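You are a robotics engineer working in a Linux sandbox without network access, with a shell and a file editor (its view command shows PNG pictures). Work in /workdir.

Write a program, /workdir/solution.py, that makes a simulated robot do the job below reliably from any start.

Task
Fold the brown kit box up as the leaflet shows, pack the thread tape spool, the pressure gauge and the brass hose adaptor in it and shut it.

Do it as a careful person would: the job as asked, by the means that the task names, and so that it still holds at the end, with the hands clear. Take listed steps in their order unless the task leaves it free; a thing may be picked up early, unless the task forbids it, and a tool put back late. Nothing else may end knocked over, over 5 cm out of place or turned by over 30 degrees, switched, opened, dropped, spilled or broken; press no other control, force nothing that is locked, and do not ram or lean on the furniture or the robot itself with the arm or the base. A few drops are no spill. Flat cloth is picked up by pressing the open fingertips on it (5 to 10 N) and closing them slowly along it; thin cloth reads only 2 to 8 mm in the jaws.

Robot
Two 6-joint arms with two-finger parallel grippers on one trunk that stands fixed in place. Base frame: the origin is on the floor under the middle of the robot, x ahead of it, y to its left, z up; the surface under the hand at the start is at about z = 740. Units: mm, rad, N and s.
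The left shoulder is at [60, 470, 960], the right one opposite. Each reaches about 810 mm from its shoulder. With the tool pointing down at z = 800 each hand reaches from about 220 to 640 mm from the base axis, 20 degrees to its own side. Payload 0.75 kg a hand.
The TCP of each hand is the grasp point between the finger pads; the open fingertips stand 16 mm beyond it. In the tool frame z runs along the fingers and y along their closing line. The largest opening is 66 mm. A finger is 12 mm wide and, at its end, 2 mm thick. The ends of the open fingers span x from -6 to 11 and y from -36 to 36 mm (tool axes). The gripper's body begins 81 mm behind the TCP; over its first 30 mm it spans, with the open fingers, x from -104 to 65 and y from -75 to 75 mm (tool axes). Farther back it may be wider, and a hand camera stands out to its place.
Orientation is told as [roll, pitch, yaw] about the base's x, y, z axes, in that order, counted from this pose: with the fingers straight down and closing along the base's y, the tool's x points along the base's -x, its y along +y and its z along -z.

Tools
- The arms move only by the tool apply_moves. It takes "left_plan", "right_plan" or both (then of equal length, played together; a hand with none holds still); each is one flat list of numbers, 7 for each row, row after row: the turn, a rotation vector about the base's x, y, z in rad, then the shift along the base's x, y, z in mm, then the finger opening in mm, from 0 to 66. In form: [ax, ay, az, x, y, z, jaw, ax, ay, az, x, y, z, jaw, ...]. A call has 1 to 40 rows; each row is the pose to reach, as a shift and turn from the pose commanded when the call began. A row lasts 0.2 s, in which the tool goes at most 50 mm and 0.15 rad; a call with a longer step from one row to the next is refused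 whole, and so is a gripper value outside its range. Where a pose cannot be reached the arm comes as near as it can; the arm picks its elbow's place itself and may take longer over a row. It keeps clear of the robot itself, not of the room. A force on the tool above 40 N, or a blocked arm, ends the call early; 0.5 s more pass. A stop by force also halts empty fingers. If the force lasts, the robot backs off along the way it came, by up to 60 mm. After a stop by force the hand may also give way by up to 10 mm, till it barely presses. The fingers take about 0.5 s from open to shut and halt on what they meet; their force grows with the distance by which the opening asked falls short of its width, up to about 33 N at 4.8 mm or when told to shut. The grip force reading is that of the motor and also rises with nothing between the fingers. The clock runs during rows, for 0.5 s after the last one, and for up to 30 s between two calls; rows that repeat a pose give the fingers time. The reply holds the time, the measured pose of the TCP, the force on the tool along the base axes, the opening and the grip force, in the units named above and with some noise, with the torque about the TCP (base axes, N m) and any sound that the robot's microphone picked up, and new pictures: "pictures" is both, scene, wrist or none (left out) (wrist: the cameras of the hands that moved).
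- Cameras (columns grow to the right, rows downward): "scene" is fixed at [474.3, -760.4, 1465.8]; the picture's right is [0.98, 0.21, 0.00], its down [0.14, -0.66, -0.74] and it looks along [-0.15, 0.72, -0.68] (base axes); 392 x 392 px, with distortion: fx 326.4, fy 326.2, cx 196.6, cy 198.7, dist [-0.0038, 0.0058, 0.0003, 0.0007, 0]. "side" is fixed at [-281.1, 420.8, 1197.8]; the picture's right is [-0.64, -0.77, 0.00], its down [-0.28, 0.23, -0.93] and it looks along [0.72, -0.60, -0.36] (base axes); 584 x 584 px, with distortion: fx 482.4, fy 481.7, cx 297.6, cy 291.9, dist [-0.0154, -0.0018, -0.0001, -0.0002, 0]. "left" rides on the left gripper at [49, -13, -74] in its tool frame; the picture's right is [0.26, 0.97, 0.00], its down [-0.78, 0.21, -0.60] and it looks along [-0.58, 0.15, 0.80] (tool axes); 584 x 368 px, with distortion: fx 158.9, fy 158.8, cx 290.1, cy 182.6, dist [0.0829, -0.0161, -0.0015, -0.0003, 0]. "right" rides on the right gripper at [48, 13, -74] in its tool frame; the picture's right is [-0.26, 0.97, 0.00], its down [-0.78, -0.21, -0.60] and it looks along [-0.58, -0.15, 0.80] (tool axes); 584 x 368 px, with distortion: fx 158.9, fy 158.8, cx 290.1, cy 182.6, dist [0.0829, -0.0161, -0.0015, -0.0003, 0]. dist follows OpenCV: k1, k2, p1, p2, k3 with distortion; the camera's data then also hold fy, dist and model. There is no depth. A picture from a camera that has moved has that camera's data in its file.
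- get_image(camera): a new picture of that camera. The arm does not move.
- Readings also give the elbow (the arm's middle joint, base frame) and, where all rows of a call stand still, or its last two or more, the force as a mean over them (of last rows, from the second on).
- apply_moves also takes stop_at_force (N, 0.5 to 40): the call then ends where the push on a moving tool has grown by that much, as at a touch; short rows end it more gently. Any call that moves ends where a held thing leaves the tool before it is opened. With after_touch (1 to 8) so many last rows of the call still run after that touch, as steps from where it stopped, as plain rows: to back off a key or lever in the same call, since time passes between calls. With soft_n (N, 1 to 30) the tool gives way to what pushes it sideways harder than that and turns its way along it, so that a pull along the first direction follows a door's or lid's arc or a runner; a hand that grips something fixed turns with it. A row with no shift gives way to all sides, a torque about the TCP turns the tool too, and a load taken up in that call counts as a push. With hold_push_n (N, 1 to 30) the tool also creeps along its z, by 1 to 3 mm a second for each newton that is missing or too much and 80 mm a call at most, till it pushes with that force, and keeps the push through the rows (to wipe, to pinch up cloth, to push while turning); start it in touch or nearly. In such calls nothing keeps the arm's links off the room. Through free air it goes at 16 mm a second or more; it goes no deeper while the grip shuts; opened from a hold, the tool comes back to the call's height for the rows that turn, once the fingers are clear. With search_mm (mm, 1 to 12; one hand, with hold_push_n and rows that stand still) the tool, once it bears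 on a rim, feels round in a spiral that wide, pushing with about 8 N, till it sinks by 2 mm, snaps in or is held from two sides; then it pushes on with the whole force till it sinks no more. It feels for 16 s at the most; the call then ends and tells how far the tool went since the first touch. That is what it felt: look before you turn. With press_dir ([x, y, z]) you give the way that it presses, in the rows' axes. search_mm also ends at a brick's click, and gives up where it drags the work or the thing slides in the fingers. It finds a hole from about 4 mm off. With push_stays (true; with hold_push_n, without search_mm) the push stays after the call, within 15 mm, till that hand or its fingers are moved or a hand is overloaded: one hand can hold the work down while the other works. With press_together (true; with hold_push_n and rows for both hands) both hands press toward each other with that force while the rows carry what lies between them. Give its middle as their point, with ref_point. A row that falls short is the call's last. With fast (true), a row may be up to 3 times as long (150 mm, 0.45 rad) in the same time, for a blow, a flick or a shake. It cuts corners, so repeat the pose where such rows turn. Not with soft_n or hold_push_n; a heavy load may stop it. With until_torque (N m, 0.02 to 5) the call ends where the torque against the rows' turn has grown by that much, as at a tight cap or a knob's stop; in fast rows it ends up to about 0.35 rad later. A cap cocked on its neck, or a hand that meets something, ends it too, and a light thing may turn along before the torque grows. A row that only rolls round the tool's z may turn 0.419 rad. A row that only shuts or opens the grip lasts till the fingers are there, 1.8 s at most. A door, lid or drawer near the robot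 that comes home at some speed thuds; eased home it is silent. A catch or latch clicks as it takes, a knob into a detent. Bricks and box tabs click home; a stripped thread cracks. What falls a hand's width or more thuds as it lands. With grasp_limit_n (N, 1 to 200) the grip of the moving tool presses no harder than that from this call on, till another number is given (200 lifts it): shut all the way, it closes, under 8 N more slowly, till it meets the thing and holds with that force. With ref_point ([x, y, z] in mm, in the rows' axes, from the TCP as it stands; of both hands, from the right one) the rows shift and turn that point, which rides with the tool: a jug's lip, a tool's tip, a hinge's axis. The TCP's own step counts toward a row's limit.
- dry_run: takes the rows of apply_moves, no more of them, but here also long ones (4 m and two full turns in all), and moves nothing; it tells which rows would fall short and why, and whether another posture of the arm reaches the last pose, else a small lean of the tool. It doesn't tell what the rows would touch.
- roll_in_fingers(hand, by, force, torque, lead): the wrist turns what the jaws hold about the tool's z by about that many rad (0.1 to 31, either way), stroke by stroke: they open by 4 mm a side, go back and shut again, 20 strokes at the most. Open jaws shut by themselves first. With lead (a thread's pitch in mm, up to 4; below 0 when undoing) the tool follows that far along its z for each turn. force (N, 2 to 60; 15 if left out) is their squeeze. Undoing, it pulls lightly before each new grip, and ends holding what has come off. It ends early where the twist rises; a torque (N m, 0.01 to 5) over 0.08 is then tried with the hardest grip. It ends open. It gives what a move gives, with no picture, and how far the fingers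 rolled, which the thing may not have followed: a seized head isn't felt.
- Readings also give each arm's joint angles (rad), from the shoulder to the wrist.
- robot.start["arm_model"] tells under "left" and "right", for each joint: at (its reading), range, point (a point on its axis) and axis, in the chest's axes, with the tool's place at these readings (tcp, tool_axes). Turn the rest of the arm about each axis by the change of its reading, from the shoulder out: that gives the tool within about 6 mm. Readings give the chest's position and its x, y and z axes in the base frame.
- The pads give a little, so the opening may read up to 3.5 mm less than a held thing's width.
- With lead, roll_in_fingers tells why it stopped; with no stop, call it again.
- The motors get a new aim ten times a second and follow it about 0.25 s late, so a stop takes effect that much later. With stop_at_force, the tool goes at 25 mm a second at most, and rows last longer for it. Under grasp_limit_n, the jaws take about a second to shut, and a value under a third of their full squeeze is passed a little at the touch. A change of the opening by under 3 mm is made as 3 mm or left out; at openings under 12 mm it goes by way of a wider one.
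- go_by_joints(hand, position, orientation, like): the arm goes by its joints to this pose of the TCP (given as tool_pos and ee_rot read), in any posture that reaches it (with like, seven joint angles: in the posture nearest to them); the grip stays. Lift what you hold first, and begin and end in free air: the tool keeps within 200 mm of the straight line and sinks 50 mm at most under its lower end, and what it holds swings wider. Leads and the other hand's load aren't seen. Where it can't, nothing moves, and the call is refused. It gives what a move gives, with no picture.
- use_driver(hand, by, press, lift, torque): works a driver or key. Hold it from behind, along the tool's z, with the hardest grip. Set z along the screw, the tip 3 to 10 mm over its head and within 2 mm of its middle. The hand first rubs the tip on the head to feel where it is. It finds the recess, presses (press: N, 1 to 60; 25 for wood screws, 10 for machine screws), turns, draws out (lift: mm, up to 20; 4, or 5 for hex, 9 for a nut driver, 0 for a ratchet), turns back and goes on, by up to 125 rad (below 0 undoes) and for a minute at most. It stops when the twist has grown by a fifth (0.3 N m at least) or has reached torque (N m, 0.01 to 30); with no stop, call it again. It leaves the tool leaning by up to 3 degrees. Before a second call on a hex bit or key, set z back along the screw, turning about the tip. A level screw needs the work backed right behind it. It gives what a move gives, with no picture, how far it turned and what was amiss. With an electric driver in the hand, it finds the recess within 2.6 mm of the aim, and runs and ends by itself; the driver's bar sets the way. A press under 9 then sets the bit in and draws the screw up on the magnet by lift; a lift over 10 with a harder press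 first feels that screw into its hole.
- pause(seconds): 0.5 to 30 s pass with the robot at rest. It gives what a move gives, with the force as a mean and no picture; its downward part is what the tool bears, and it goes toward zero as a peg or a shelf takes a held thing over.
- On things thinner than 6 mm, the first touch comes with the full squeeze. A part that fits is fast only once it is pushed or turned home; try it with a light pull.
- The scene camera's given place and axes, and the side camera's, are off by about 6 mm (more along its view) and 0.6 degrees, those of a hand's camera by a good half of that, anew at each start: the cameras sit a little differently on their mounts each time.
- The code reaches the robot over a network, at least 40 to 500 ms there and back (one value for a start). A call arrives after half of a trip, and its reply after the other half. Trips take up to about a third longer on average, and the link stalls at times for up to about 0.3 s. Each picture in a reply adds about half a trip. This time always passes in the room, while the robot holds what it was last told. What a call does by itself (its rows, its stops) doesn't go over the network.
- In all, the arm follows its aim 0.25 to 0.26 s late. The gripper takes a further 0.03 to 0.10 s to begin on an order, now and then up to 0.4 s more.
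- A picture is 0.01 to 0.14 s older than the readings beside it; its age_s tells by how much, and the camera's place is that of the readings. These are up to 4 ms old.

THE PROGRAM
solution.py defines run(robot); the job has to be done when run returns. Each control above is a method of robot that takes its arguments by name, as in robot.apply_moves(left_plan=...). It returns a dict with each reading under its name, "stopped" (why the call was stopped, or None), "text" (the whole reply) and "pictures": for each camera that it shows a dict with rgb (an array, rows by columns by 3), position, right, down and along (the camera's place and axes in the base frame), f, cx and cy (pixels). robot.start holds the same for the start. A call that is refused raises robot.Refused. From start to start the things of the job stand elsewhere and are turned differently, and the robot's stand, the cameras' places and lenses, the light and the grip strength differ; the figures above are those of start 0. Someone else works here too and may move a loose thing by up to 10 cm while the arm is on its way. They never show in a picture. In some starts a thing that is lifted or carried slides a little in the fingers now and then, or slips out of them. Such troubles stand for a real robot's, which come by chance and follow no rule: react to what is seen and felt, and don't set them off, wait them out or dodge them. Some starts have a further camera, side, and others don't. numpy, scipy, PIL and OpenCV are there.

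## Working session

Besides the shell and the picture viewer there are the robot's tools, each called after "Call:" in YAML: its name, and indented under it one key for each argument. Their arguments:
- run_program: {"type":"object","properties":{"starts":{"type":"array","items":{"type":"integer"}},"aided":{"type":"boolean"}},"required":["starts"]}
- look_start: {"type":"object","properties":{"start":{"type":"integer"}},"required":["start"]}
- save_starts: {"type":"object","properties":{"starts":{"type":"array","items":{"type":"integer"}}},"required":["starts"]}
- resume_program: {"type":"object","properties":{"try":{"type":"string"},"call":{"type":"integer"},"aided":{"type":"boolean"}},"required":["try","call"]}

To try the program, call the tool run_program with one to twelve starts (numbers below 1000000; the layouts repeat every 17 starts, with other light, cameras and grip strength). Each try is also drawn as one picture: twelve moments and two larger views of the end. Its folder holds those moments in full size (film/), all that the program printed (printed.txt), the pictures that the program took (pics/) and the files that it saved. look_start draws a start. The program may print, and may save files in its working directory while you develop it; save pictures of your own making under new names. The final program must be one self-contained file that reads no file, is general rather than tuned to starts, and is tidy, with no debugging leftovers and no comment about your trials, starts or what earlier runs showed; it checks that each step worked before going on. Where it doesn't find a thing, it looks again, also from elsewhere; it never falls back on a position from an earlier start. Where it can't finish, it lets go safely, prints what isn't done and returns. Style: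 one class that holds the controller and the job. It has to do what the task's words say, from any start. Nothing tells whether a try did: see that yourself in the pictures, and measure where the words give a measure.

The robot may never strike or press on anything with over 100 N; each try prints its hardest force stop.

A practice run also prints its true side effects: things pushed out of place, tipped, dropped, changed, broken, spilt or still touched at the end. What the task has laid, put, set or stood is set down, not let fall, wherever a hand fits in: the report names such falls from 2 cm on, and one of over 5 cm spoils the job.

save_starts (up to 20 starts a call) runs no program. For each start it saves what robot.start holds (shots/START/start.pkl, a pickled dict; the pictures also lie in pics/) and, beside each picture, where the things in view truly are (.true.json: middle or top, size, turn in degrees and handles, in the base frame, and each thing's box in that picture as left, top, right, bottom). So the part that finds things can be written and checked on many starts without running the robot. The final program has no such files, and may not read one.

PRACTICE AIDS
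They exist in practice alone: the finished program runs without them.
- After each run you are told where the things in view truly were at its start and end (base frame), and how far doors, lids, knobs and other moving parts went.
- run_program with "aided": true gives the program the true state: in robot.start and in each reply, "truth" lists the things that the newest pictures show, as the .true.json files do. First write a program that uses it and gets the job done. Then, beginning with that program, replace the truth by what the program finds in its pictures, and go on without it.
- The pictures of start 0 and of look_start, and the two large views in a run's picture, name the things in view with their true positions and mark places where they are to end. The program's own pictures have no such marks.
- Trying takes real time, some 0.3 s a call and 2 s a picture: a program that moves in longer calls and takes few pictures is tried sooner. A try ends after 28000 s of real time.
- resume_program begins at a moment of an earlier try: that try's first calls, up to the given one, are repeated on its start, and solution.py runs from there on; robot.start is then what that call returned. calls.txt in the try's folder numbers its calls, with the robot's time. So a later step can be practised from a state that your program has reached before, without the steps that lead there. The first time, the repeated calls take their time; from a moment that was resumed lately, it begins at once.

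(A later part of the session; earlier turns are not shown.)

```bash
cd /workdir && cat part_plan.py
```

```text
    # ---- keeping clear --------------------------------------------------------------------

    def balls(self, hand, axes, tip, jaw):
        """The centres and radii of balls that fill hand and forearm, for any array of poses."""
        centres, radii = hand_balls(axes, tip, jaw)
        elbow, wrist = (p[..., None, :] for p in self.arm_pose(hand, self.joints_for(hand, axes, tip))[2:])
        return np.concatenate([centres, wrist + (elbow - wrist) * np.array([[.2], [.4], [.65]])], -2), np.r_[radii, 42, 42, 36]

    def body(self, hand):
        """The balls of a hand where it now is, as rows of x, y, z, radius."""
        centres, radii = self.balls(hand, *self.pose(hand), self.jaw[hand])
        return np.c_[centres, radii]

    def swept(self, hand, ways, index):
        """The balls of a hand at all poses of one way of a track."""
        centres, radii = self.balls(hand, ways.axes[index], ways.tips[index], ways.jaw)
        return np.c_[centres.reshape(-1, 3), np.tile(radii, len(centres))]

    def strained(self, hand, ways, index):
        """The balls of a hand where it is commanded to be while it pushes: the soft joints have to lead."""
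        q = self.joints_for(hand, ways.axes[index, 0], ways.tips[index, 0])
        return self.balls(hand, *self.pose(hand, q + ways.push @ self.jacobian(hand, q)[..., :3, :] / STIFF), ways.jaw)

    def part_balls(self, name):
        radius, height = PARTS[name][:2]
        points = ring(radius - 9, height - 10, 8)
        if name == 'gauge':
            points = np.r_[points, ring(STEM - 9, height - 10, 1 if np.isfinite(self.parts[name][2]) else 12)]
        return balls_at(placed(points, np.nan_to_num(self.parts[name])), 10)

    def scenery(self, without=()):
        """Balls on what stands up from the table: the box's panels, the parts and the leaflet."""
        points, _, _, owner = self.rim(self.frames(), 14)
        kept = (points[:, 2] > TABLE + 8) & ~np.isin(np.array(NAMES)[owner], list(without))
        return np.vstack([balls_at(points[kept], 2), balls_at(self.obstacles[:0 if 'leaflet' in without else None], 10),
                          *[self.part_balls(name) for name in self.parts if name not in without]])

    @staticmethod
    def gap(centres, radii, others):
        if not len(others):
            return np.full(centres.shape[:-2], 1e3)
        centres = (centres - others[0, :3]).astype(np.float32)
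        spots = (others[:, :3] - others[0, :3]).astype(np.float32)
        square = (centres ** 2).sum(-1)[..., None] + (spots ** 2).sum(1) - 2 * centres @ spots.T
        return ((np.sqrt(np.maximum(square, 0)) - others[:, 3].astype(np.float32)).min(-1) - radii).min(-1)

    @staticmethod
    def for_fingers(ways, scenery):
        """A track in which the ways are disliked that bring a finger near the scenery."""
        x, y, z = np.moveaxis((scenery[:, :3] - ways.tips[..., None, :]) @ ways.axes, -1, 0)
        y, up = abs(y) - ways.jaw / 2, np.clip(-z, 0, 100)
        gap = (np.max([y - 2 - .42 * up, -y - 3, x - 5 - .2 * up, -x - 5 - .36 * up, z], 0) - scenery[:, 3]).min((1, 2), initial=1e3)
        return ways._replace(dislike=np.where(gap < -3, np.inf, ways.dislike + (np.maximum(12 - gap, 0) / 7) ** 2))

    def room(self, centres, radii, arms, scenery, touching=False):
        """The least gap to the table, the robot's plate, another arm and the scenery, which the fingers may be touching."""
        palm = 2 * len(FINGER_BALLS)
        first = palm if touching else 0
        plate = np.hypot(np.maximum(centres[..., 0] - PLATE[0], 0), np.maximum(centres[..., 2] - PLATE[1], 0)) - radii
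        return np.min([(centres[..., palm:, 2] - radii[palm:]).min(-1) - TABLE, plate.min(-1),
                       self.gap(centres, radii, arms) - self.arm_gap,
                       self.gap(centres[..., first:, :], radii[first:], scenery) + 6 * touching], 0)

    def effort(self, hand, ways):
        """What each way of a track costs the arm's joints; infinite where it can't be followed."""
        q = self.joints_for(hand, ways.axes, ways.tips)
        margin = np.minimum(q - Q_LOW - [0, 0, .48, 0, 0, 0], Q_HIGH - q).min(-2) / [1, .35, .8, 1, .9, 1.3]
        wrist = ways.tips - ways.axes[..., 2] * 218
        able = ((margin.min(-1) > .13) & (abs(np.diff(q, axis=-2, prepend=q[..., :1, :])).max((-1, -2)) < 1.5)
                & ((wrist[..., 0] > PLATE[0] + 40) | (wrist[..., 2] > PLATE[1] + 40)).all(-1))
        cost = (np.maximum(.5 - margin, 0) ** 2).sum(-1) * 20 + .15 * abs(q[..., 0, :] - self.aim[hand]).max(-1)
        return np.where(able, cost + ways.dislike, np.inf)

    def choose(self, hand, ways, scenery, arms=(), limit=np.inf):
        """The cost and the index of the best way of a track; None for the index if none costs less than the limit."""
        off_table = ((ways.tips[..., 2] < TABLE + 8) & (self.inside_table(ways.tips) < 20)).any(1)
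        effort = np.where(off_table, np.inf, self.effort(hand, ways))
        order, best = effort.argsort()[:600], (limit, None)
        for some in np.array_split(order, len(order) // 20 + 1):
            if effort[some[0]] >= best[0]:
                break
            centres, radii = self.balls(hand, ways.axes[some], ways.tips[some], ways.jaw)
            near = np.concatenate([centres[:, :centres.shape[1] - ways.alone], self.strained(hand, ways, some)[0][:, None]], 1)
            room = np.minimum(self.room(centres, radii, (), scenery, ways.touching).min(1),
                              self.gap(near, radii, arms).min(1) - self.arm_gap)
            cost = np.where(room < 3, np.inf, effort[some] + (np.maximum(25 - room, 0) / 15) ** 2)
            if cost.min() < best[0]:
                best = cost.min(), int(some[cost.argmin()])
        return best

    def choose_hand(self, ways, scenery, hands=HANDS, limit=np.inf):
        """The cost, the hand and the index of the best way of a track for either hand."""
        best = limit, None, None
        for hand in hands:
            cost, index = self.choose(hand, ways, scenery, (), best[0])
            if index is not None:
                best = cost, hand, index
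        return best

    def plan_team(self, work, helper, hands=HANDS, limit=np.inf):
        """The cost, the working hand and the ways (its own, the other hand's) to do two tracks side by side."""
        scenery, best = self.scenery(PARTS), (limit, None, None, None)
        if helper is None:
            return (*self.choose_hand(work, scenery, hands, limit), None)
        for hand in hands:
            team = ((hand, work), (OTHER[hand], helper))
            alone = [self.choose(*member, scenery, (), best[0]) for member in team]
            for first in (0, 1):
                (cost, index), (least, _) = alone[first], alone[1 - first]
                if cost + least < best[0]:
                    leader, ways = team[first]
                    arms = np.r_[self.swept(leader, in_company(ways), index), np.c_[self.strained(leader, ways, index)]]
                    extra, other = self.choose(*team[1 - first], scenery, arms, best[0] - cost)
                    if other is not None:
                        best = (cost + extra, hand, *((index, other) if first == 0 else (other, index)))
        return best

    def footprint(self, places):
        """Points on the outlines of the box's panels when it stands at some places."""
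        axes, origin = self.box()
        return placed((self.rim(self.frames(), 22)[0] - origin) @ axes + HALF * Z, places)

    def awkward(self, places):
        """What it costs to have the box at some places, given the table's edges, the robot and the leaflet."""
        points = self.footprint(places)
        base = self.inside_table(placed(np.c_[PANELS['base'][3], np.zeros(4)], places)).min(1)
        overhang = np.maximum(-self.inside_table(points), 0).max(1)
        under = np.maximum(np.where(points[..., 2] > TABLE + 10, PLATE[0] + 25, PLATE[0] - 50) - points[..., 0], 0).max(1)
        gap = self.gap(points, 0, balls_at(self.obstacles[self.obstacles[:, 2] < TABLE + 30], 0))
        return (overhang / 50) ** 2 + (under / 30) ** 2 + (np.maximum(20 - base, 0) / 12) ** 2 + (np.maximum(45 - gap, 0) / 12) ** 2

    def bother(self, name):
        """What it costs to have a part in the way."""
        return 0 if name in self.packed else 30 if name in self.stuck else 1

    def in_the_way(self, zone):
        """The parts on the table that touch some balls."""
        return [name for name in self.parts
                if name not in self.packed and self.gap(self.part_balls(name)[:, :3], 10, zone) < 0]

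    def zone(self, team, places=()):
        """Balls on the room that some hands (hand, track, index) need, and the box at some places."""
        return np.vstack([balls_at(self.footprint(np.reshape(places, (-1, 3))), 22),
                          *[self.swept(*member) + [0, 0, 0, 14] for member in team if member[2] is not None]])

    def holding(self, spots, against=np.zeros(3)):
        """The ways to press the card down with the shut fingers at one of some spots (x, y, dislike), against a push."""
        usable = STANCES[:, 2] % 60 == 0
        pairs = grid(range(len(spots)), np.flatnonzero(usable)).astype(int)
        spots = np.array(spots, float)[pairs[:, 0]]
        tips = placed(spots * [1, 1, 0], self.place())[:, None] + np.array([[3], [62]]) * Z
        dislike = spots[:, 2] + (STANCES[pairs[:, 1], 1] / 60) ** 2
        ways = track(self.box()[0] @ STANCE_AXES[pairs[:, 1]], tips, 0, dislike)._replace(push=-BRACE * against - 18 * Z)
        return self.for_fingers(ways, self.scenery([*PARTS, 'leaflet']) + [0, 0, 0, 3])

    def handles(self):
        """The ways to take hold of the box: by a side that stands, else by pressing on the flat card."""
        options = [(end, y, lean, flip) for end in '+-' if 70 < self.folds()['side' + end] < 110
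                   for y in (-25, -5, 20) for lean in range(-45, 46, 15) for flip in (1, -1)]
        if not options:
            return self.holding([(0, 20, 0), (0, -35, .2), (0, 175, 1)])
        frames, axes, tips = self.frames(), [], []
        for end, y, lean, flip in options:
            sign, (panel, origin) = int(end + '1'), frames['side' + end][:2]
            axes.append(panel @ about(2, np.radians(lean)) @ np.c_[Y * flip * -sign, Z * flip, -sign * X])
            tips.append(origin + panel @ [sign * 117.5, y, 0] + np.array([[0], [50]]) * Z)
        ways = track(np.array(axes), tips, 34, np.array([(lean / 70) ** 2 for _, _, lean, _ in options]))
        return self.for_fingers(ways, self.scenery(('side+', 'side-')))

    def grasps(self, name, place, yaws, leans=(0,)):
        """The ways to have a part that stands at a place between the jaws: down at it, and above it."""
        radius, height = PARTS[name][:2]
        yaw, lean = grid(yaws, np.radians(leans)).T
        axes = about(2, place[2] + yaw - np.pi / 2) @ about(1, lean) @ DOWN
        boxed = self.in_box(place)
        tips = (np.r_[place[:2], TABLE + height / 2 + 2 * HALF * boxed]
                + axes[:, :, 2] * ((height / 2 - 4 - 5 * abs(np.sin(lean))) / np.cos(lean))[:, None])
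        return track(axes, tips[:, None] + np.array([[0], [70]]) * Z, min(66, 2 * radius + 26 - 18 * boxed), (lean / .5) ** 2)

    def in_box(self, place):
        return bool((abs(((np.r_[place[:2], 0] - self.box()[1]) @ self.box()[0])[:2]) < (80, 62)).all())

    def plan_shift(self, handles, start, goal, limit=np.inf):
        """The cost, the hand, the track and its index for taking the box from place to place by one of its handles."""
        steps = [carried(handles, self.place(), place) for place in np.linspace(start, goal, 3)]
        ways = handles._replace(axes=np.concatenate([s.axes for s in steps], 1), tips=np.concatenate([s.tips for s in steps], 1))
        cost, hand, index = self.choose_hand(ways, balls_at(self.obstacles, 10), HANDS, limit)
        return cost, hand, ways, index

    def box_map(self, handles):
        """A grid of places for the box, what it costs to get to and to be at each, and the place before it on the way."""
        start = self.place()
        ticks = [s + 31 * np.arange(min(0, (low - s) // 31), max(0, (high - s) // 31) + 1)
                 for s, low, high in zip(start, (335, -240), (585, 320))]
        ticks.append(start[2] + np.arange(24 if handles.jaw else 1) * np.pi / 12)
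        places, shape = grid(*ticks), [len(t) for t in ticks]
        awkward, points = self.awkward(places), self.footprint(places)
        few = self.some_ways(handles, 40)
        grip = np.min([self.effort(hand, carried(few, start, places)).min(1) for hand in HANDS], 0)
        crowd = sum(self.bother(name) * (self.gap(points, 22, balls_at(np.r_[place[:2], TABLE], PARTS[name][0])) < 0)
                    for name, place in self.parts.items())
        toll = 1 + 2 * awkward + np.minimum(grip, 50) / 4 + crowd
        cells, links = grid(*map(range, shape)).astype(int), []
        for step in grid(*[(-1, 0, 1)] * 3).astype(int):
            near = np.flatnonzero(((cells + step >= 0) & (cells + step < shape))[:, :2].all(1))
            far = np.ravel_multi_index((cells[near] + step).T, shape, 'wrap')
            links.append((np.linalg.norm(step * [.1, .1, .15]) * (toll[near] + toll[far]) / 2, near, far))
        lengths, near, far = np.concatenate(links, 1)
        graph = coo_matrix((lengths, (near.astype(int), far.astype(int))), shape=(len(places),) * 2)
        way, before = dijkstra(graph, indices=abs(places - start).sum(1).argmin(), return_predecessors=True)
        return places, way + (way > 0) + awkward, before

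    @staticmethod
    def some_ways(ways, count, usable=True):
        """A sample of the ways of a track, at their first pose only."""
        order = np.random.default_rng(0).permutation(np.flatnonzero(np.isfinite(ways.dislike) & usable))[:count]
        return track(ways.axes[order, :1], ways.tips[order, :1], ways.jaw, ways.dislike[order])

    def team_costs(self, work, helper, hands, places):
        """A quick guess at what two tracks side by side cost with the box at each of many places."""
        def clash(others):
            centres, radii = hand_balls(others.axes[:, 0], others.tips[:, 0], others.jaw)
            gaps = np.array([self.gap(centres[:, 9:], radii[9:], np.c_[c[:, 9:].reshape(-1, 3), np.tile(radii[9:], len(c))])
                             for c in hand_balls(*in_company(work)[:3])[0]])
            return np.where(gaps < self.arm_gap + 3, np.inf, (np.maximum(40 - gaps, 0) / 25) ** 2)

        if helper is not None:
            helper = self.some_ways(helper, 1500)
            helper = self.some_ways(helper, 300, np.isfinite(clash(helper)).mean(0) > .2)
            clashes = clash(helper)
        costs = np.full(len(places), np.inf)
        for hand in hands:
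            own = self.effort(hand, carried(work, self.place(), places))
            able = own.min(1) < 12
            if helper is not None and able.any():
                other = self.effort(OTHER[hand], carried(helper, self.place(), places[able]))
                own[able] += np.array([(other + row).min(1, initial=np.inf) for row in clashes]).T * .8
            costs[able] = np.minimum(costs[able], own[able].min(1))
        return costs

    def legs(self, handles, path):
        """Split a path of places into straight moves that one hand each can make: (start, goal, hand, track, index)."""
        out = []
        while len(path) > 1:
            for i in range(len(path) - 1, 0, -1):
                if self.awkward(np.linspace(path[0], path[i], 9)).max() < self.awkward(path[:i + 1]).max() + .5:
                    _, *mover = self.plan_shift(handles, path[0], path[i], 7 if i > 1 else np.inf)
                    if mover[0]:
                        break
            else:
                return []
            out.append((path[0], path[i], *mover))
            path = path[i:]
        return out

    def better_place(self, work, helper, hands, limit):
        """Where the box should go for a step, if that and the way there cost less than a limit.

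        Gives the cost, the places to move it to one after the other, and the room that all this needs.
        """
        start, handles = self.place(), self.handles()
        places, cost, before = self.box_map(handles)
        bound = np.full(len(places), np.inf)
        near = (cost < min(limit, 40)) & (before >= 0)
        if near.any():
            bound[near] = cost[near] + self.team_costs(work, helper, hands, places[near])
        best = limit, [], None
        for count, i in enumerate(bound.argsort()):
            if bound[i] >= best[0] or count > (25 if best[1] else 250):
                break
            there = [ways and carried(ways, start, places[i]) for ways in (work, helper)]
            self.state[SLOT['box']] = places[i]
            total, hand, *indices = self.plan_team(*there, hands, best[0] - cost[i])
            self.state[SLOT['box']] = start
            if hand:
                path = [i]
                while before[path[0]] >= 0:
                    path.insert(0, before[path[0]])
                legs = self.legs(handles, np.c_[places[path, :2], np.unwrap(places[path, 2])])
                if legs:
                    zone = self.zone([*zip((hand, OTHER[hand]), there, indices), *[leg[2:] for leg in legs]],
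                                     [np.linspace(*leg[:2], 12) for leg in legs])
                    total += cost[i] + .5 * (len(legs) - 1) + .7 * sum(map(self.bother, self.in_the_way(zone)))
                    if total < best[0]:
                        best = total, [leg[1] for leg in legs], zone
        self.note('place', start, best[:2], count)
        return best

    def joint_line(self, hand, a, b):
        """Rows on the straight line between two postures."""
        tools, tcps = self.arm_pose(hand, np.linspace(a, b, 9))[:2]
        swings = np.linalg.norm(turn_of(tools[1:] @ np.swapaxes(tools[:-1], 1, 2)), axis=1)
        count = 8 * max(np.linalg.norm(np.diff(tcps, axis=0), axis=1).max() / 36, swings.max() / .125)
        return np.linspace(a, b, int(count) + 2)[1:]

    def route(self, hand, axes, tip, jaw):
        """Rows that lead through free air to a pose, over and around what is in the way; None if there are none."""
        arms, scenery = self.body(OTHER[hand]), self.scenery()

        def room(q):
            tools, tips = self.pose(hand, q)
            return np.minimum(self.room(*self.balls(hand, tools, tips, jaw), arms, scenery), tips[:, 2] - TABLE - 10), tips

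        ends = [self.pose(hand, self.aim[hand]), (axes, tip)]
        shifts = [Z * 40, Z * 90, Z * 160, *(about(2, np.arange(6) * np.pi / 3) @ [90, 0, 70])]
        poses = ends + [self.parking(hand)] + [(a, p + s) for a, p in ends for s in shifts + [a[:, 2] * -60]]
        stops = np.array([self.joints_for(hand, *pose) for pose in poses])
        able = ((stops > Q_LOW) & (stops < Q_HIGH)).all(1)
        if not able[1]:
            return None
        able[0] = True
        stops = stops[able]
        at_ends, places = room(stops[:2])
        cost, lines = np.linalg.norm(stops - stops[:, None], axis=2) * 5 + 1, {}
        while True:
            before, legs, node = dijkstra(cost, indices=0, return_predecessors=True)[1], [], 1
            while node > 0:
                legs.insert(0, (before[node], node))
                node = before[node]
            if node < 0:
                return None
            if all(leg in lines for leg in legs):
                return np.concatenate([lines[leg] for leg in legs])
            for leg in set(legs) - set(lines):
                lines[leg] = self.joint_line(hand, *stops[list(leg)])
                gaps, tips = room(lines[leg])
                wanted = np.minimum(22, (at_ends - 2 + .25 * np.linalg.norm(tips[:, None] - places, axis=2)).min(1))
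                short = (wanted - gaps).clip(0).max()
                blocked = (gaps < np.minimum(wanted, 6) - 4).any()
                cost[leg] = np.inf if blocked else len(lines[leg]) + 1 + short ** 2 / 4

    def travel(self, hand, axes, tip, jaw, **how):
        rows = self.route(hand, axes, tip, max(jaw, self.jaw[hand]))
        if rows is None:
            raise RuntimeError(f'no free way for the {hand} hand')
        self.play({hand: [(q, jaw, np.zeros(3)) for q in rows]}, **how)

    @staticmethod
    def parking(hand):
        side = 1 if hand == 'left' else -1
        return leaning(-45 * side, 10, -45 * side), np.array([320.0, 350 * side, TABLE + 210])

    def viewpoints(self, hand, keys, ranges, sight, known):
        """Poses from which a hand's camera sees some points, best along a line of sight and unlike known postures."""
        eye = self.mount[hand][1]
        axes = np.tile(STANCE_AXES, (len(ranges), 1, 1))
        far = np.repeat(ranges, len(STANCE_AXES))
        tips = keys.mean(0) - apply(axes, eye + unit(np.array([-.1, 0, 1])) * far[:, None])
        rays = (keys - (tips + axes @ eye)[:, None]) @ axes
        seen = (abs(rays[..., 0] / rays[..., 2] + .11) < .31) & (abs(rays[..., 1] / rays[..., 2]) < 1.2)
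        dislike = 5 * (1 - seen.mean(1)) + far / 200 + 8 * (1 - axes[:, :, 2] @ sight)
        for q in known:
            dislike += 4 * np.exp(-np.linalg.norm((self.joints_for(hand, axes, tips) - q) * [2, 2, 2, 1.5, 1.5, .7], axis=1))
        return track(axes, tips[:, None], 0, np.where(tips[:, 2] > TABLE + 70, dislike, np.inf), False)
```

```bash
cd /workdir && sed -n 1,470p part_job.py
```

```text
    # ---- small steps ----------------------------------------------------------------------

    def spot(self, name, point, folds=None):
        """A point of the flat blank as it lies in the room, with its panel's outward way and face normal."""
        axes, origin = self.frames(folds)[name][:2]
        return origin + axes @ np.r_[point, 0], axes @ np.r_[PANELS[name][2], 0], axes[:, 2]

    def at(self, x, y, z):
        axes, origin = self.box()
        return origin + axes @ [x, y, z]

    @staticmethod
    def finger_skin(axes, jaw=0.0, sides=(1, -1)):
        """Points on the edges of the fingers' last 40 mm, from the middle of the fingertips."""
        ring = np.linspace(FINGER_END, np.roll(FINGER_END, -1, 0), 4)[:-1].reshape(-1, 3)
        edges = FINGER_END + (FINGER_UP - FINGER_END) * np.linspace(0, 4 / 3, 21)[:, None, None]
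        one = np.r_[ring, edges.reshape(-1, 3)] + Y * jaw / 2
        return np.concatenate([one * [1, side, 1] for side in sides]) @ np.swapaxes(axes, -1, -2)

    def behind(self, name, point, folds, skin, side=1):
        """Where the end of a finger with this skin goes to touch a panel near a point, from under or (-1) over it."""
        axes, origin = self.frames(folds)[name][:2]
        corners = np.array(PANELS[name][3], float)
        normals = unit((np.roll(corners, -1, 0) - corners)[:, ::-1] * [1, -1])
        local = skin @ axes
        over = ((local[:, :2] + point) @ normals.T < (corners * normals).sum(1) + 1).all(1)
        return origin + axes @ np.r_[point, -side * (HALF + (side * local[over, 2]).max(initial=0))]

    def park(self, hand):
        self.let_go(hand)
        if np.linalg.norm(self.pose(hand)[1] - self.parking(hand)[1]) > 30:
            self.travel(hand, *self.parking(hand), self.jaw[hand])

    def let_go(self, hand):
        if hand == self.holder:
            self.holder = None
            tip = self.pose(hand)[1]
            self.move(hand, [(None, tip + 3 * Z, None, np.zeros(3))], free=False, rest=0)
            self.move(hand, [(None, tip + 65 * Z)])
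            self.loosen(2, .01)

    def go(self, hand, axes, tip, jaw, zone=np.zeros((0, 4))):
        """Travel to a pose, with the other hand out of a zone and out of the way if it is idle; gives a shot from there."""
        other = OTHER[hand]
        if other != self.holder:
            centres, radii = self.balls(hand, axes, tip, jaw)
            body = self.body(other)
            if self.gap(body[:, :3], body[:, 3], np.r_[zone, np.c_[centres, radii]]) < 25 or self.route(hand, axes, tip, jaw) is None:
                self.park(other)
        self.travel(hand, axes, tip, jaw, pictures='wrist')
        return self.shot(hand, self.reading)

    def approach(self, hand, axes, tip, jaw, *zone):
        self.watch_box([self.go(hand, axes, tip, jaw, *zone)])

    def look_at(self, keys, known, ranges=(210, 290), sight=-Z, hands=HANDS):
        """A shot of some points by the hand that has the best view; known lists the postures used, and grows."""
        best = np.inf, None
        for hand in hands:
            ways = self.viewpoints(hand, keys, ranges, sight, [q for h, q in known if h == hand])
            cost, index = self.choose(hand, ways, self.scenery(), (), best[0])
            if index is not None:
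                best = cost, hand, ways.axes[index, 0], ways.tips[index, 0]
        if best[1] is None:
            raise RuntimeError('no hand gets a view')
        shot = self.go(*best[1:], 0, balls_at(np.linspace(keys.mean(0), best[3], 5), 30))
        known.append((best[1], self.aim[best[1]]))
        return shot

    def watch_box(self, shots):
        """Fit the box to some shots; where they deny it, look for it further off."""
        state, doubt, place = self.state.copy(), self.doubt.copy(), self.place()
        self.fit(shots)
        borne, denied = self.evidence(shots)
        self.note('watch', borne, denied, self.place() - place)
        if borne > 30 and denied < .3 * borne:
            return
        self.state, self.doubt = state, doubt
        shots = shots + [self.shot(camera) for camera in self.fixed]
        _, staying = self.find_box(shots, place, (0, 0, 0), (14, 14, .08))
        there, agreement = self.find_box(shots, place, (130, 130, .65), (14, 14, .08))
        self.note('search', staying, agreement, there - place)
        if agreement > max(.3, staying * 1.15 + .05):
            self.believe(there)
        self.fit(shots)
        if np.linalg.norm((self.place() - place) * [1, 1, 150]) > 25:
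            raise RuntimeError('the box has moved')

    def inspect(self, name, angles, along=(), sight=None):
        """Let go of the box, look at a panel and measure its crease; gives the angle."""
        self.let_go(self.holder or 'left')
        known = []
        for _ in range(3):
            points, _, _, owner = self.rim(self.frames(), 14)
            _, out, face = self.spot(name, (0, 0), {name: 90})
            shot = self.look_at(points[np.isin(np.array(NAMES)[owner], (name, PANELS[name][0], *along))], known,
                                sight=unit(-out - (.45 if 'wing' in name else .1) * face) if sight is None else sight)
            self.loosen(4, .03)
            self.watch_box([shot])
            if self.measure([shot], name, angles, along):
                break
        else:
            if np.subtract(*self.evidence([shot], names=(name, *along))) < 1:
                raise RuntimeError(f'the {name} cannot be made out')
        self.probe(shot['camera'], 'inspected ' + name, False)
        return self.folds()[name]

    def stands(self, name):
        """Whether a side, an ear, a wing or the flap is seen to stand as it should."""
        if name not in OVERFOLDS:
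            return self.inspect(name, np.arange(-45, 130, 5.0)) > 72
        ears = [ear for ear in HINGES if PANELS[ear][0] == name]
        angle = self.inspect(name, np.arange(0, 130, 5.0), ears)
        for ear in ears:
            self.expect(ear, np.interp(angle, (83, 96), (0, -46)), 7)
        return angle > OVERFOLDS[name].least

    def hold(self, hand, axes, tip, force, push=np.zeros(3), *zone):
        """Press the card down with the shut fingers, coming in against a push so that the joints' friction resists it."""
        skin, start = self.finger_skin(axes), self.box()
        low, spot = skin[skin[:, 2].argmin()], ((tip - start[1]) @ start[0])[:2]
        self.approach(hand, axes, self.at(*spot, 65) - low, 0, *zone)
        touch = self.at(*spot, HALF) - low
        self.move(hand, [(None, touch + 10 * Z + 5 * unit(push))])
        self.holder = hand
        self.move(hand, [(None, touch), (None, touch, None, -force * Z)], 5, free=False)
        self.loosen(3, .015)

    def station(self, work, helper, hands, enough):
        """The cost of a step, where to move the box for it, the room needed, and the team for where the box now is."""
        cost, hand, *indices = self.plan_team(work, helper, hands)
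        zone = self.zone(zip((hand, OTHER[hand]), (work, helper), indices)) if hand else np.zeros((0, 4))
        cost += self.awkward(self.place()[None])[0] + .7 * sum(map(self.bother, self.in_the_way(zone)))
        self.note('team', cost, hand, indices)
        better = self.better_place(work, helper, hands, cost - .3) if cost > enough else None
        return (*(better if better and better[1] else (cost, [], zone)), hand, indices)

    def team_up(self, work, helper, hands=HANDS, enough=2.5):
        """Get the box to where two hands can follow two tracks well, and the parts out of their way.

        Gives the working hand, the two tracks as they then lie, and the way chosen from each.
        """
        for _ in range(6):
            start = self.place()
            cost, goals, zone, hand, indices = self.station(work, helper, hands, enough)
            if not np.isfinite(cost):
                break
            if not (goals or self.in_the_way(zone)):
                return hand, work, helper, *indices
            self.clear(zone)
            for goal in goals:
                self.shift_box(goal)
            enough = max(enough, cost)
            work, helper = (ways and carried(ways, start, self.place()) for ways in (work, helper))
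        raise RuntimeError('a part of the box is out of reach')

    def hold_for(self, work, spots, force, enough=3):
        """Team up for a track while the other hand holds the card down; gives the hand, its way and that way's axes."""
        hand, work, helper, index, other = self.team_up(work, self.holding(spots, work.push), HANDS, enough)
        self.hold(OTHER[hand], helper.axes[other, 0], helper.tips[other, 0], force, work.push)
        return hand, index, work.axes[index, 0]

    def shift_box(self, goal):
        """Slide the box to a place, held by a side or, while it is flat, under the fingertips."""
        start = self.place()
        _, hand, ways, index = self.plan_shift(self.handles(), start, goal)
        if hand is None:
            raise RuntimeError('the box is out of reach')
        zone = self.zone([(hand, ways, index)])
        self.note('shift', hand, start, goal)
        if not ways.jaw:
            self.hold(hand, ways.axes[index, 0], ways.tips[index, 0], 8, np.zeros(3), zone)
            return self.drag(hand, goal)
        self.approach(hand, ways.axes[index, 1], ways.tips[index, 1], ways.jaw, zone)
        path = carried(ways, start, np.linspace(self.place(), goal, 7))
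        stops = list(zip(path.axes[:, index, 0], path.tips[:, index, 0]))
        self.move(hand, stops[:1], 12)
        self.move(hand, [(None, None, 10), (None, None, 0), (), ()] + stops[1:], 12, free=False)
        self.state[SLOT['box']] = goal
        self.loosen(5, .05)
        self.move(hand, [(None, None, ways.jaw), (), (), (None, stops[-1][1] + 55 * Z)], 12, pictures='wrist')
        self.watch_box([self.shot(hand, self.reading)])

    def drag(self, hand, goal):
        for _ in range(4):
            shift = (goal - self.place()) * [1, 1, 0]
            if np.linalg.norm(shift) < 8:
                break
            tip = self.pose(hand)[1] * [1, 1, 0] + self.pose(hand, self.aim[hand])[1] * Z
            shift *= min(1, 120 / np.linalg.norm(shift))
            if not np.isfinite(self.effort(hand, track(self.pose(hand)[0][None], [tip + shift], 0, 0))[0]):
                break
            self.move(hand, [(None, tip, None, unit(shift) * 3 - 8 * Z), (None, tip + shift), (None, None, None, -8 * Z)],
                      12, free=False, pictures='wrist')
            shots = [self.shot(hand, self.reading)] + [self.shot(camera) for camera in self.fixed]
            self.believe(self.find_box(shots, self.place() + (self.pose(hand)[1] - tip) * [.85, .85, 0], (40, 40, .2), (10, 10, .05))[0])
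            self.fit(shots)
            self.probe(hand, 'dragged', False)
        self.let_go(hand)

    # ---- the parts ------------------------------------------------------------------------

    def spot_part(self, name, shots, middle, span):
        """Look for a part within a span of a middle; gives whether it was found."""
        place, _ = self.find_part(name, shots, middle, span, 6)
        place, agreement = self.find_part(name, shots, place, (8, 8), 2)
        self.note('part', name, place, agreement / len(shots), self.true_part(name))
        if agreement > .55:
            if np.isnan(place[2]) and np.hypot(*(place - self.parts.get(name, place))[:2]) < 10:
                place[2] = self.parts.get(name, place)[2]
            self.parts[name] = place
        return agreement > .55

    def seek_part(self, name):
        """Find a part anew: with the fixed cameras, then from above where it was, then all over the table."""
        places = [self.parts[name][:2]] if name in self.parts else []
        if any(self.spot_part(name, [self.shot(camera)], np.array([450, 0]), (280, 600)) for camera in self.fixed):
            return
        known = []
        for place in places + [self.place()[:2], (400, -250), (560, -100), (560, 150), (350, -450), (350, 350), (300, 0)]:
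            shot = self.look_at(placed(ring(80, 0), np.r_[place, 0]), known, (290, 380))
            if self.spot_part(name, [shot], np.array(place), (250, 250)):
                return
        raise RuntimeError(f'the {name} is not to be seen')

    def pick(self, name, yaws, leans, hands):
        """Take hold of a part, looking at it again from above and from close by; gives the hand."""
        for _ in range(5):
            place = np.nan_to_num(self.parts[name])
            ways = self.for_fingers(self.grasps(name, place, yaws, leans), self.scenery([name]))
            _, hand, index = self.choose_hand(ways, self.scenery(PARTS), hands)
            if hand is None:
                raise RuntimeError(f'the {name} is out of reach')
            shot = self.go(hand, ways.axes[index, 1], ways.tips[index, 1], 66, self.swept(hand, ways, index))
            if not self.spot_part(name, [shot], place, (130, 130)):
                self.seek_part(name)
                continue
            change = (self.parts[name] - place) * [1, 1, name == 'gauge']
            if not (np.hypot(*change[:2]) < 25 and abs(wrap(change[2])) < .35):
                continue
            ways, place = carried(ways, place, place + change), self.parts[name]
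            self.move(hand, [(ways.axes[index, 0], ways.tips[index, 0] + 32 * Z, ways.jaw)], 15, pictures='wrist')
            if self.spot_part(name, [self.shot(hand, self.reading)], place, (10, 10)):
                break
        else:
            raise RuntimeError(f'the {name} does not stay in view')
        tip = ways.tips[index, 0] + np.r_[(self.parts[name] - place)[:2], 0]
        self.move(hand, [(None, tip + 28 * Z), (None, tip)], 8)
        self.move(hand, [(None, None, 0)], free=False, rest=4)
        self.probe(hand, 'gripped', False)
        if not self.grips(hand, name):
            raise RuntimeError(f'the {name} is not in the jaws')
        return hand

    def grips(self, hand, name):
        return -5 < self.reading[hand + '_opening'] - PARTS[name][2] < 8

    def put(self, name, hand, axes, tip):
        """Carry a part to a pose, as low as what stands between allows, set it down and let go of it."""
        scenery = self.scenery([name])
        scenery = scenery[scenery[:, 2] < TABLE + 75]
        for tries_left in (2, 1, 0):
            tools, tips = self.pose(hand, np.linspace(self.aim[hand], self.joints_for(hand, axes, tip), 25))
            near = np.linalg.norm(tips[:, None, :2] - scenery[:, :2], axis=2) < 52
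            need = np.maximum(np.where(near, scenery[:, 2] + scenery[:, 3], 0).max(1, initial=0), tip[2] - 2) + 12
            tips[:, 2] = (need - np.linalg.norm(tips[:, None, :2] - tips[:, :2], axis=2)).max(1)
            try:
                self.move(hand, list(zip(tools, tips))[:1], 12, free=False, carrying=True, rest=0)
                self.move(hand, list(zip(tools, tips))[1:], 22, free=False, carrying=True)
                self.move(hand, [(axes, tip + 5 * Z)], 10, free=False, carrying=True, rest=0)
                self.move(hand, [(axes, tip), (None, None, None, -3 * Z)], 3, free=False)
                break
            except RuntimeError:
                self.parts[name] = np.r_[self.pose(hand)[1][:2], self.parts[name][2]]
                if not (tries_left and self.grips(hand, name)):
                    raise
        self.probe(hand, 'put', False)
        opening = min(66, self.reading[hand + '_opening'] + 9)
        self.move(hand, [(None, None, opening), (), (), (None, None, None, np.zeros(3)), (None, tip + 25 * Z)], 10, free=False, rest=0)
        self.move(hand, [(None, tip + 75 * Z), (None, None, 66)], rest=2, pictures='wrist')
        if not self.spot_part(name, [self.shot(hand, self.reading)], tip, (60, 60)):
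            self.seek_part(name)

    def plan_aside(self, name, hand, pose, zone, taker):
        """The cost of the best spot outside a zone for a part that a hand holds in a pose, and the pose there.

        The spot is to be easy for the hand that is to take the part next, or else far from the middle of the work.
        """
        start = np.r_[self.parts[name][:2], 0]
        spots = grid(np.arange(260, 730, 20), np.arange(-560, 660, 20), [0])
        spots = spots[self.inside_table(spots) > 42]
        bearing = np.arctan2(*(np.r_[spots, [start]] - self.shoulder[hand]).T[1::-1])
        spots[:, 2] = bearing[:-1] - bearing[-1]
        there = carried(track(pose[0][None], [pose[1]], 66, 0), start, spots)
        upright = carried(track(about(2, np.arange(4) * np.pi / 2) @ DOWN, [pose[1]], 66, 0), start, spots)
        ease = {h: np.minimum(self.effort(h, upright).min(1), 5) + np.maximum(
            np.linalg.norm((spots - self.shoulder[h])[:, :2], axis=1) - 540, 0) / 40 for h in HANDS}
        points = placed(np.array([[0, 0, 10.]]), spots)
        solid = self.gap(points, 0, np.r_[self.scenery([name]), balls_at(self.footprint(self.place()), 0),
                                          balls_at(self.obstacles * [1, 1, 0] + TABLE * Z, 45)])
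        free, middle = self.gap(points, 0, zone), np.linalg.norm(spots[:, :2] - (430, 50), axis=1)
        cost = (self.effort(hand, there)[:, 0] + (np.maximum(85 - solid, 0) / 20) ** 2
                + (2 * ease[taker] if taker else np.minimum(*ease.values()) / 2 + np.maximum(430 - middle, 0) / 50)
                + np.where(free < 42, 12 + ease[OTHER[hand]], (np.maximum(90 - free, 0) / 45) ** 2)
                + np.linalg.norm((spots - start)[:, :2], axis=1) / 500 + (np.maximum(90 - self.inside_table(spots), 0) / 45) ** 2)
        ways = track(there.axes[:, 0, 0], there.tips[:, 0], 66, np.where(solid > 45, cost, np.inf))
        cost, index = self.choose(hand, ways, self.scenery(PARTS))
        return cost, index is not None and (ways.axes[index, 0], ways.tips[index, 0])

    def set_aside(self, name, zone, taker=None):
        """Move a part out of a zone, to where it can be taken up again."""
        yaws = np.radians([yaw for yaw in range(0, 360, 15) if name != 'gauge' or 45 <= yaw % 180 <= 135])
        options = []
        for hand in HANDS:
            for lean in ((-10, 0, 10), (-20, 20), (-30, 30), (-50, -40, 40, 50)):
                ways = self.for_fingers(self.grasps(name, np.nan_to_num(self.parts[name]), yaws, lean), self.scenery([name]))
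                cost, index = self.choose(hand, ways, self.scenery(PARTS))
                if index is not None:
                    options.append((cost + self.plan_aside(name, hand, (ways.axes[index, 0], ways.tips[index, 0]), zone, taker)[0], hand, lean))
        cost, hand, leans = min(options, default=(np.inf, None, None))
        self.stuck.add(name)
        if not np.isfinite(cost):
            raise RuntimeError(f'there is no place for the {name}')
        self.pick(name, yaws, leans, [hand])
        self.stuck.remove(name)
        held = self.pose(hand, self.aim[hand])
        pose = self.plan_aside(name, hand, held, zone, taker)[1] or held
        self.note('aside', name, hand, cost, self.parts[name], pose[1])
        self.make_way(hand, *pose)
        self.put(name, hand, *pose)

    def make_way(self, hand, axes, tip):
        """Park the other hand if it is near the way to a pose."""
        centres, radii = self.balls(hand, *self.pose(hand, np.linspace(self.aim[hand], self.joints_for(hand, axes, tip), 9)), 66)
        if self.gap(centres + 40 * Z, radii, self.body(OTHER[hand])).min() < 60:
            self.park(OTHER[hand])

    def clear(self, zone):
        for _ in range(7):
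            crowd = self.in_the_way(zone)
            if not crowd:
                return
            self.set_aside(max(crowd, key=lambda name: np.linalg.norm(self.parts[name][:2] - (430, 100))), zone)
        self.stuck.update(crowd)
        raise RuntimeError('the parts are in the way')

    def berth(self, name):
        place = BERTHS[name][0]
        return np.r_[self.at(*place[:2], 0)[:2], self.place()[2] + place[2]]

    def lies_well(self, name):
        """Whether a part is in the box, clear of where the wings, the flap and the other parts go."""
        points = (self.part_balls(name)[:, :3] - self.box()[1]) @ self.box()[0]
        others = [np.linalg.norm(self.parts[name][:2] - self.berth(other)[:2]) - PARTS[other][0] - PARTS[name][0]
                  for other in PARTS if other != name and other not in self.packed]
        return bool((abs(points[:, :2] - (0, 5)) < (63, 47)).all()) and min(others, default=9) > -3

    def takes(self, name, yaws):
        return self.for_fingers(self.grasps(name, np.nan_to_num(self.parts[name]), yaws), self.scenery([name]))

    def choose_packer(self):
        """Rank the hands by how well they get at the parts and into the box, and bring the box to the first."""
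        tips = np.array([np.r_[self.berth(name)[:2], TABLE + 7] for name in PARTS])
        ways = track(self.box()[0] @ about(2, np.arange(4) * np.pi / 2) @ DOWN, tips, 60, 0)
        costs = {hand: self.station(ways, None, [hand], 1)[0]
                 + sum(min(self.choose(hand, self.takes(name, np.arange(12) * np.pi / 6), self.scenery(PARTS))[0], 4) for name in PARTS)
                 for hand in HANDS}
        self.packers = sorted(HANDS, key=costs.get)
        self.note('packers', costs)
        self.team_up(ways, None, self.packers[:1], 1.5)

    def pack(self, name):
        """Put a part at its berth in the box; gives whether it lies well."""
        flips = BERTHS[name][1] - BERTHS[name][0][2] + np.array([0, np.pi])
        yaws = flips if name == 'gauge' else np.radians(range(0, 360, 15))
        if not self.packers:
            self.choose_packer()
        hand = self.packers[0]
        self.packers.reverse()
        if np.isnan(self.parts[name][2]):
            self.spot_part(name, [self.look_at(self.part_balls(name)[:, :3], [])], self.parts[name], (100, 100))
        self.team_up(self.grasps(name, self.berth(name), flips), None, [hand], 4)
        for _ in range(4):
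            berths, efforts = self.grasps(name, self.berth(name), flips), self.effort(hand, self.takes(name, yaws))
            cost, index = self.choose(hand, berths._replace(dislike=efforts if name == 'gauge' else np.full(2, efforts.min())), self.scenery(PARTS))
            if cost < 8 or index is not None and self.in_box(self.parts[name]):
                break
            self.set_aside(name, balls_at(self.footprint(self.place()), 20), hand)
        if index is None:
            raise RuntimeError(f'the {name} is out of reach')
        self.watch_box([self.look_at(self.footprint(self.place())[:20], [], hands=[hand])])
        self.pick(name, yaws[index:index + 1] if name == 'gauge' else yaws, (0,), [hand])
        berths = self.grasps(name, self.berth(name), flips)
        self.make_way(hand, berths.axes[index, 0], berths.tips[index, 0])
        self.packers.reverse()
        self.put(name, hand, berths.axes[index, 0], berths.tips[index, 0])
        if self.lies_well(name):
            self.packed.add(name)
        return name in self.packed

    # ---- folding --------------------------------------------------------------------------

    def arc(self, name, point, angles):
        return [self.spot(name, point, {name: a}) for a in angles]

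    @staticmethod
    def pad_end(axes, way, jaw=PUSH_JAW):
        """From the middle of the open fingertips to the lower corner of the pad that lies toward a way."""
        corners = (FINGER_END[[0, 3]] + Y * jaw / 2 * np.sign(axes[:, 1] @ way)) @ axes.T
        return corners[corners[:, 2].argmin()]

    def pad_stances(self, way, leans, jaw=PUSH_JAW):
        """Ways to push against a direction with one pad of the open jaws: axes, the pad's end, dislike."""
        toward = np.degrees(np.arctan2(-way[1], -way[0]))
        options = [(lean, aside, roll) for lean in leans for aside in range(-36, 37, 9) for roll in (90, 270)]
        axes = np.array([leaning(toward, lean) @ DOWN @ turn(way * np.radians(aside)) @ leaning(0, 0, toward + roll)
                         for lean, aside, roll in options])
        return (axes, np.array([self.pad_end(a, way, jaw) for a in axes]),
                np.array([(lean / 30) ** 2 + (aside / 30) ** 2 for lean, aside, _ in options]))

    def steer(self, point, way):
        """What to add to each newton of a push so that it points toward the holding hand."""
        aside, reach = np.cross(Z, way), self.pose(self.holder)[1] - point
        return aside * np.clip(reach @ aside / max(-reach @ way, 1), -.27, .27)

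    def lift(self, hand, name, edge, hinge, last, end, pushes):
        """Put the pad on the table beside a flat panel, push at its edge and raise it by friction about a hinge.

        The pushes are those along the panel, at first and at last, and across it. Gives whether the pad kept its hold,
        which shows in the jaws being forced open a little.
        """
        def holds():
            return self.reading[hand + '_opening'] > idle + .25 + pushes[1] / 50

        (start, way, _), idle = self.spot(name, edge, {hinge: 0}), self.reading[hand + '_opening']
        aside, outside = self.steer(start, way), start + way * 7 - Z * HALF - end
        self.move(hand, [(None, outside + 7 * Z)])
        J = self.jacobian(hand, self.aim[hand])[:3]
        pushes = np.minimum(pushes, 68 / np.linalg.norm(J @ (way @ J / STIFF)))
        self.move(hand, [(None, outside, None, -5 * Z), (None, outside - way * 7),
                         (None, None, None, pushes[0] * (aside - way) - 3.5 * Z)], 4, free=False, rest=2)
        self.probe(hand, 'at edge')
        if holds():
            stops, radius = [], (start - self.frames()[hinge][2]) @ way
            angles = np.degrees(np.cumsum(np.minimum(1.2 + np.arange(40) * .2, 4.4)) / radius)
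            for angle in angles[angles < last]:
                point, out, face = self.spot(name, edge, {hinge: angle})
                stops.append((None, point - face * HALF - out * min(4, angle / 7) - end, None,
                              np.interp(angle / last, (.2, .8), pushes[:2]) * (aside - out) + face * pushes[2] * min(1, angle / 10)))
            self.move(hand, stops, 4.5, free=False)
            self.probe(hand, 'lifted')
        held = holds()
        self.move(hand, [(None, self.pose(hand, self.aim[hand])[1] + way * 10 + 6 * Z, None, np.zeros(3)),
                         (None, outside + way * 28 + 45 * Z)], 10, pictures='wrist')
        self.loosen(3, .02)
        return held

    def heel(self, name, angle):
        """The turn by which the hand leans back as it presses a panel over."""
        return turn(self.frames()[name][3] * -np.radians(np.clip((angle - 85) * .35, 0, 24)))

    def push_stops(self, name, edge, axes, end, first, last, crease, pry):
        """With the pad under a panel's raised edge, swing the panel from one angle to another."""
        angles = np.linspace(first, last, int((last - first) / 11) + 2)
        aside, stops = self.steer(*self.spot(name, edge, {name: 0})[:2]), []
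        for angle, (point, out, face) in zip(angles, self.arc(name, edge, angles)):
            under = axes[:, 2] if axes[:, 2] @ face < 0 else -out
            tip = point - face * HALF + under * np.clip((point[2] - TABLE - 4) * .8, 0, 13)
            strut, heel = np.interp(angle, (20, 80), (7, 0)), self.heel(name, angle)
            push = crease * (1 + angle / 300) + np.interp(angle, (last - 14, last + 1), (0, pry))
```

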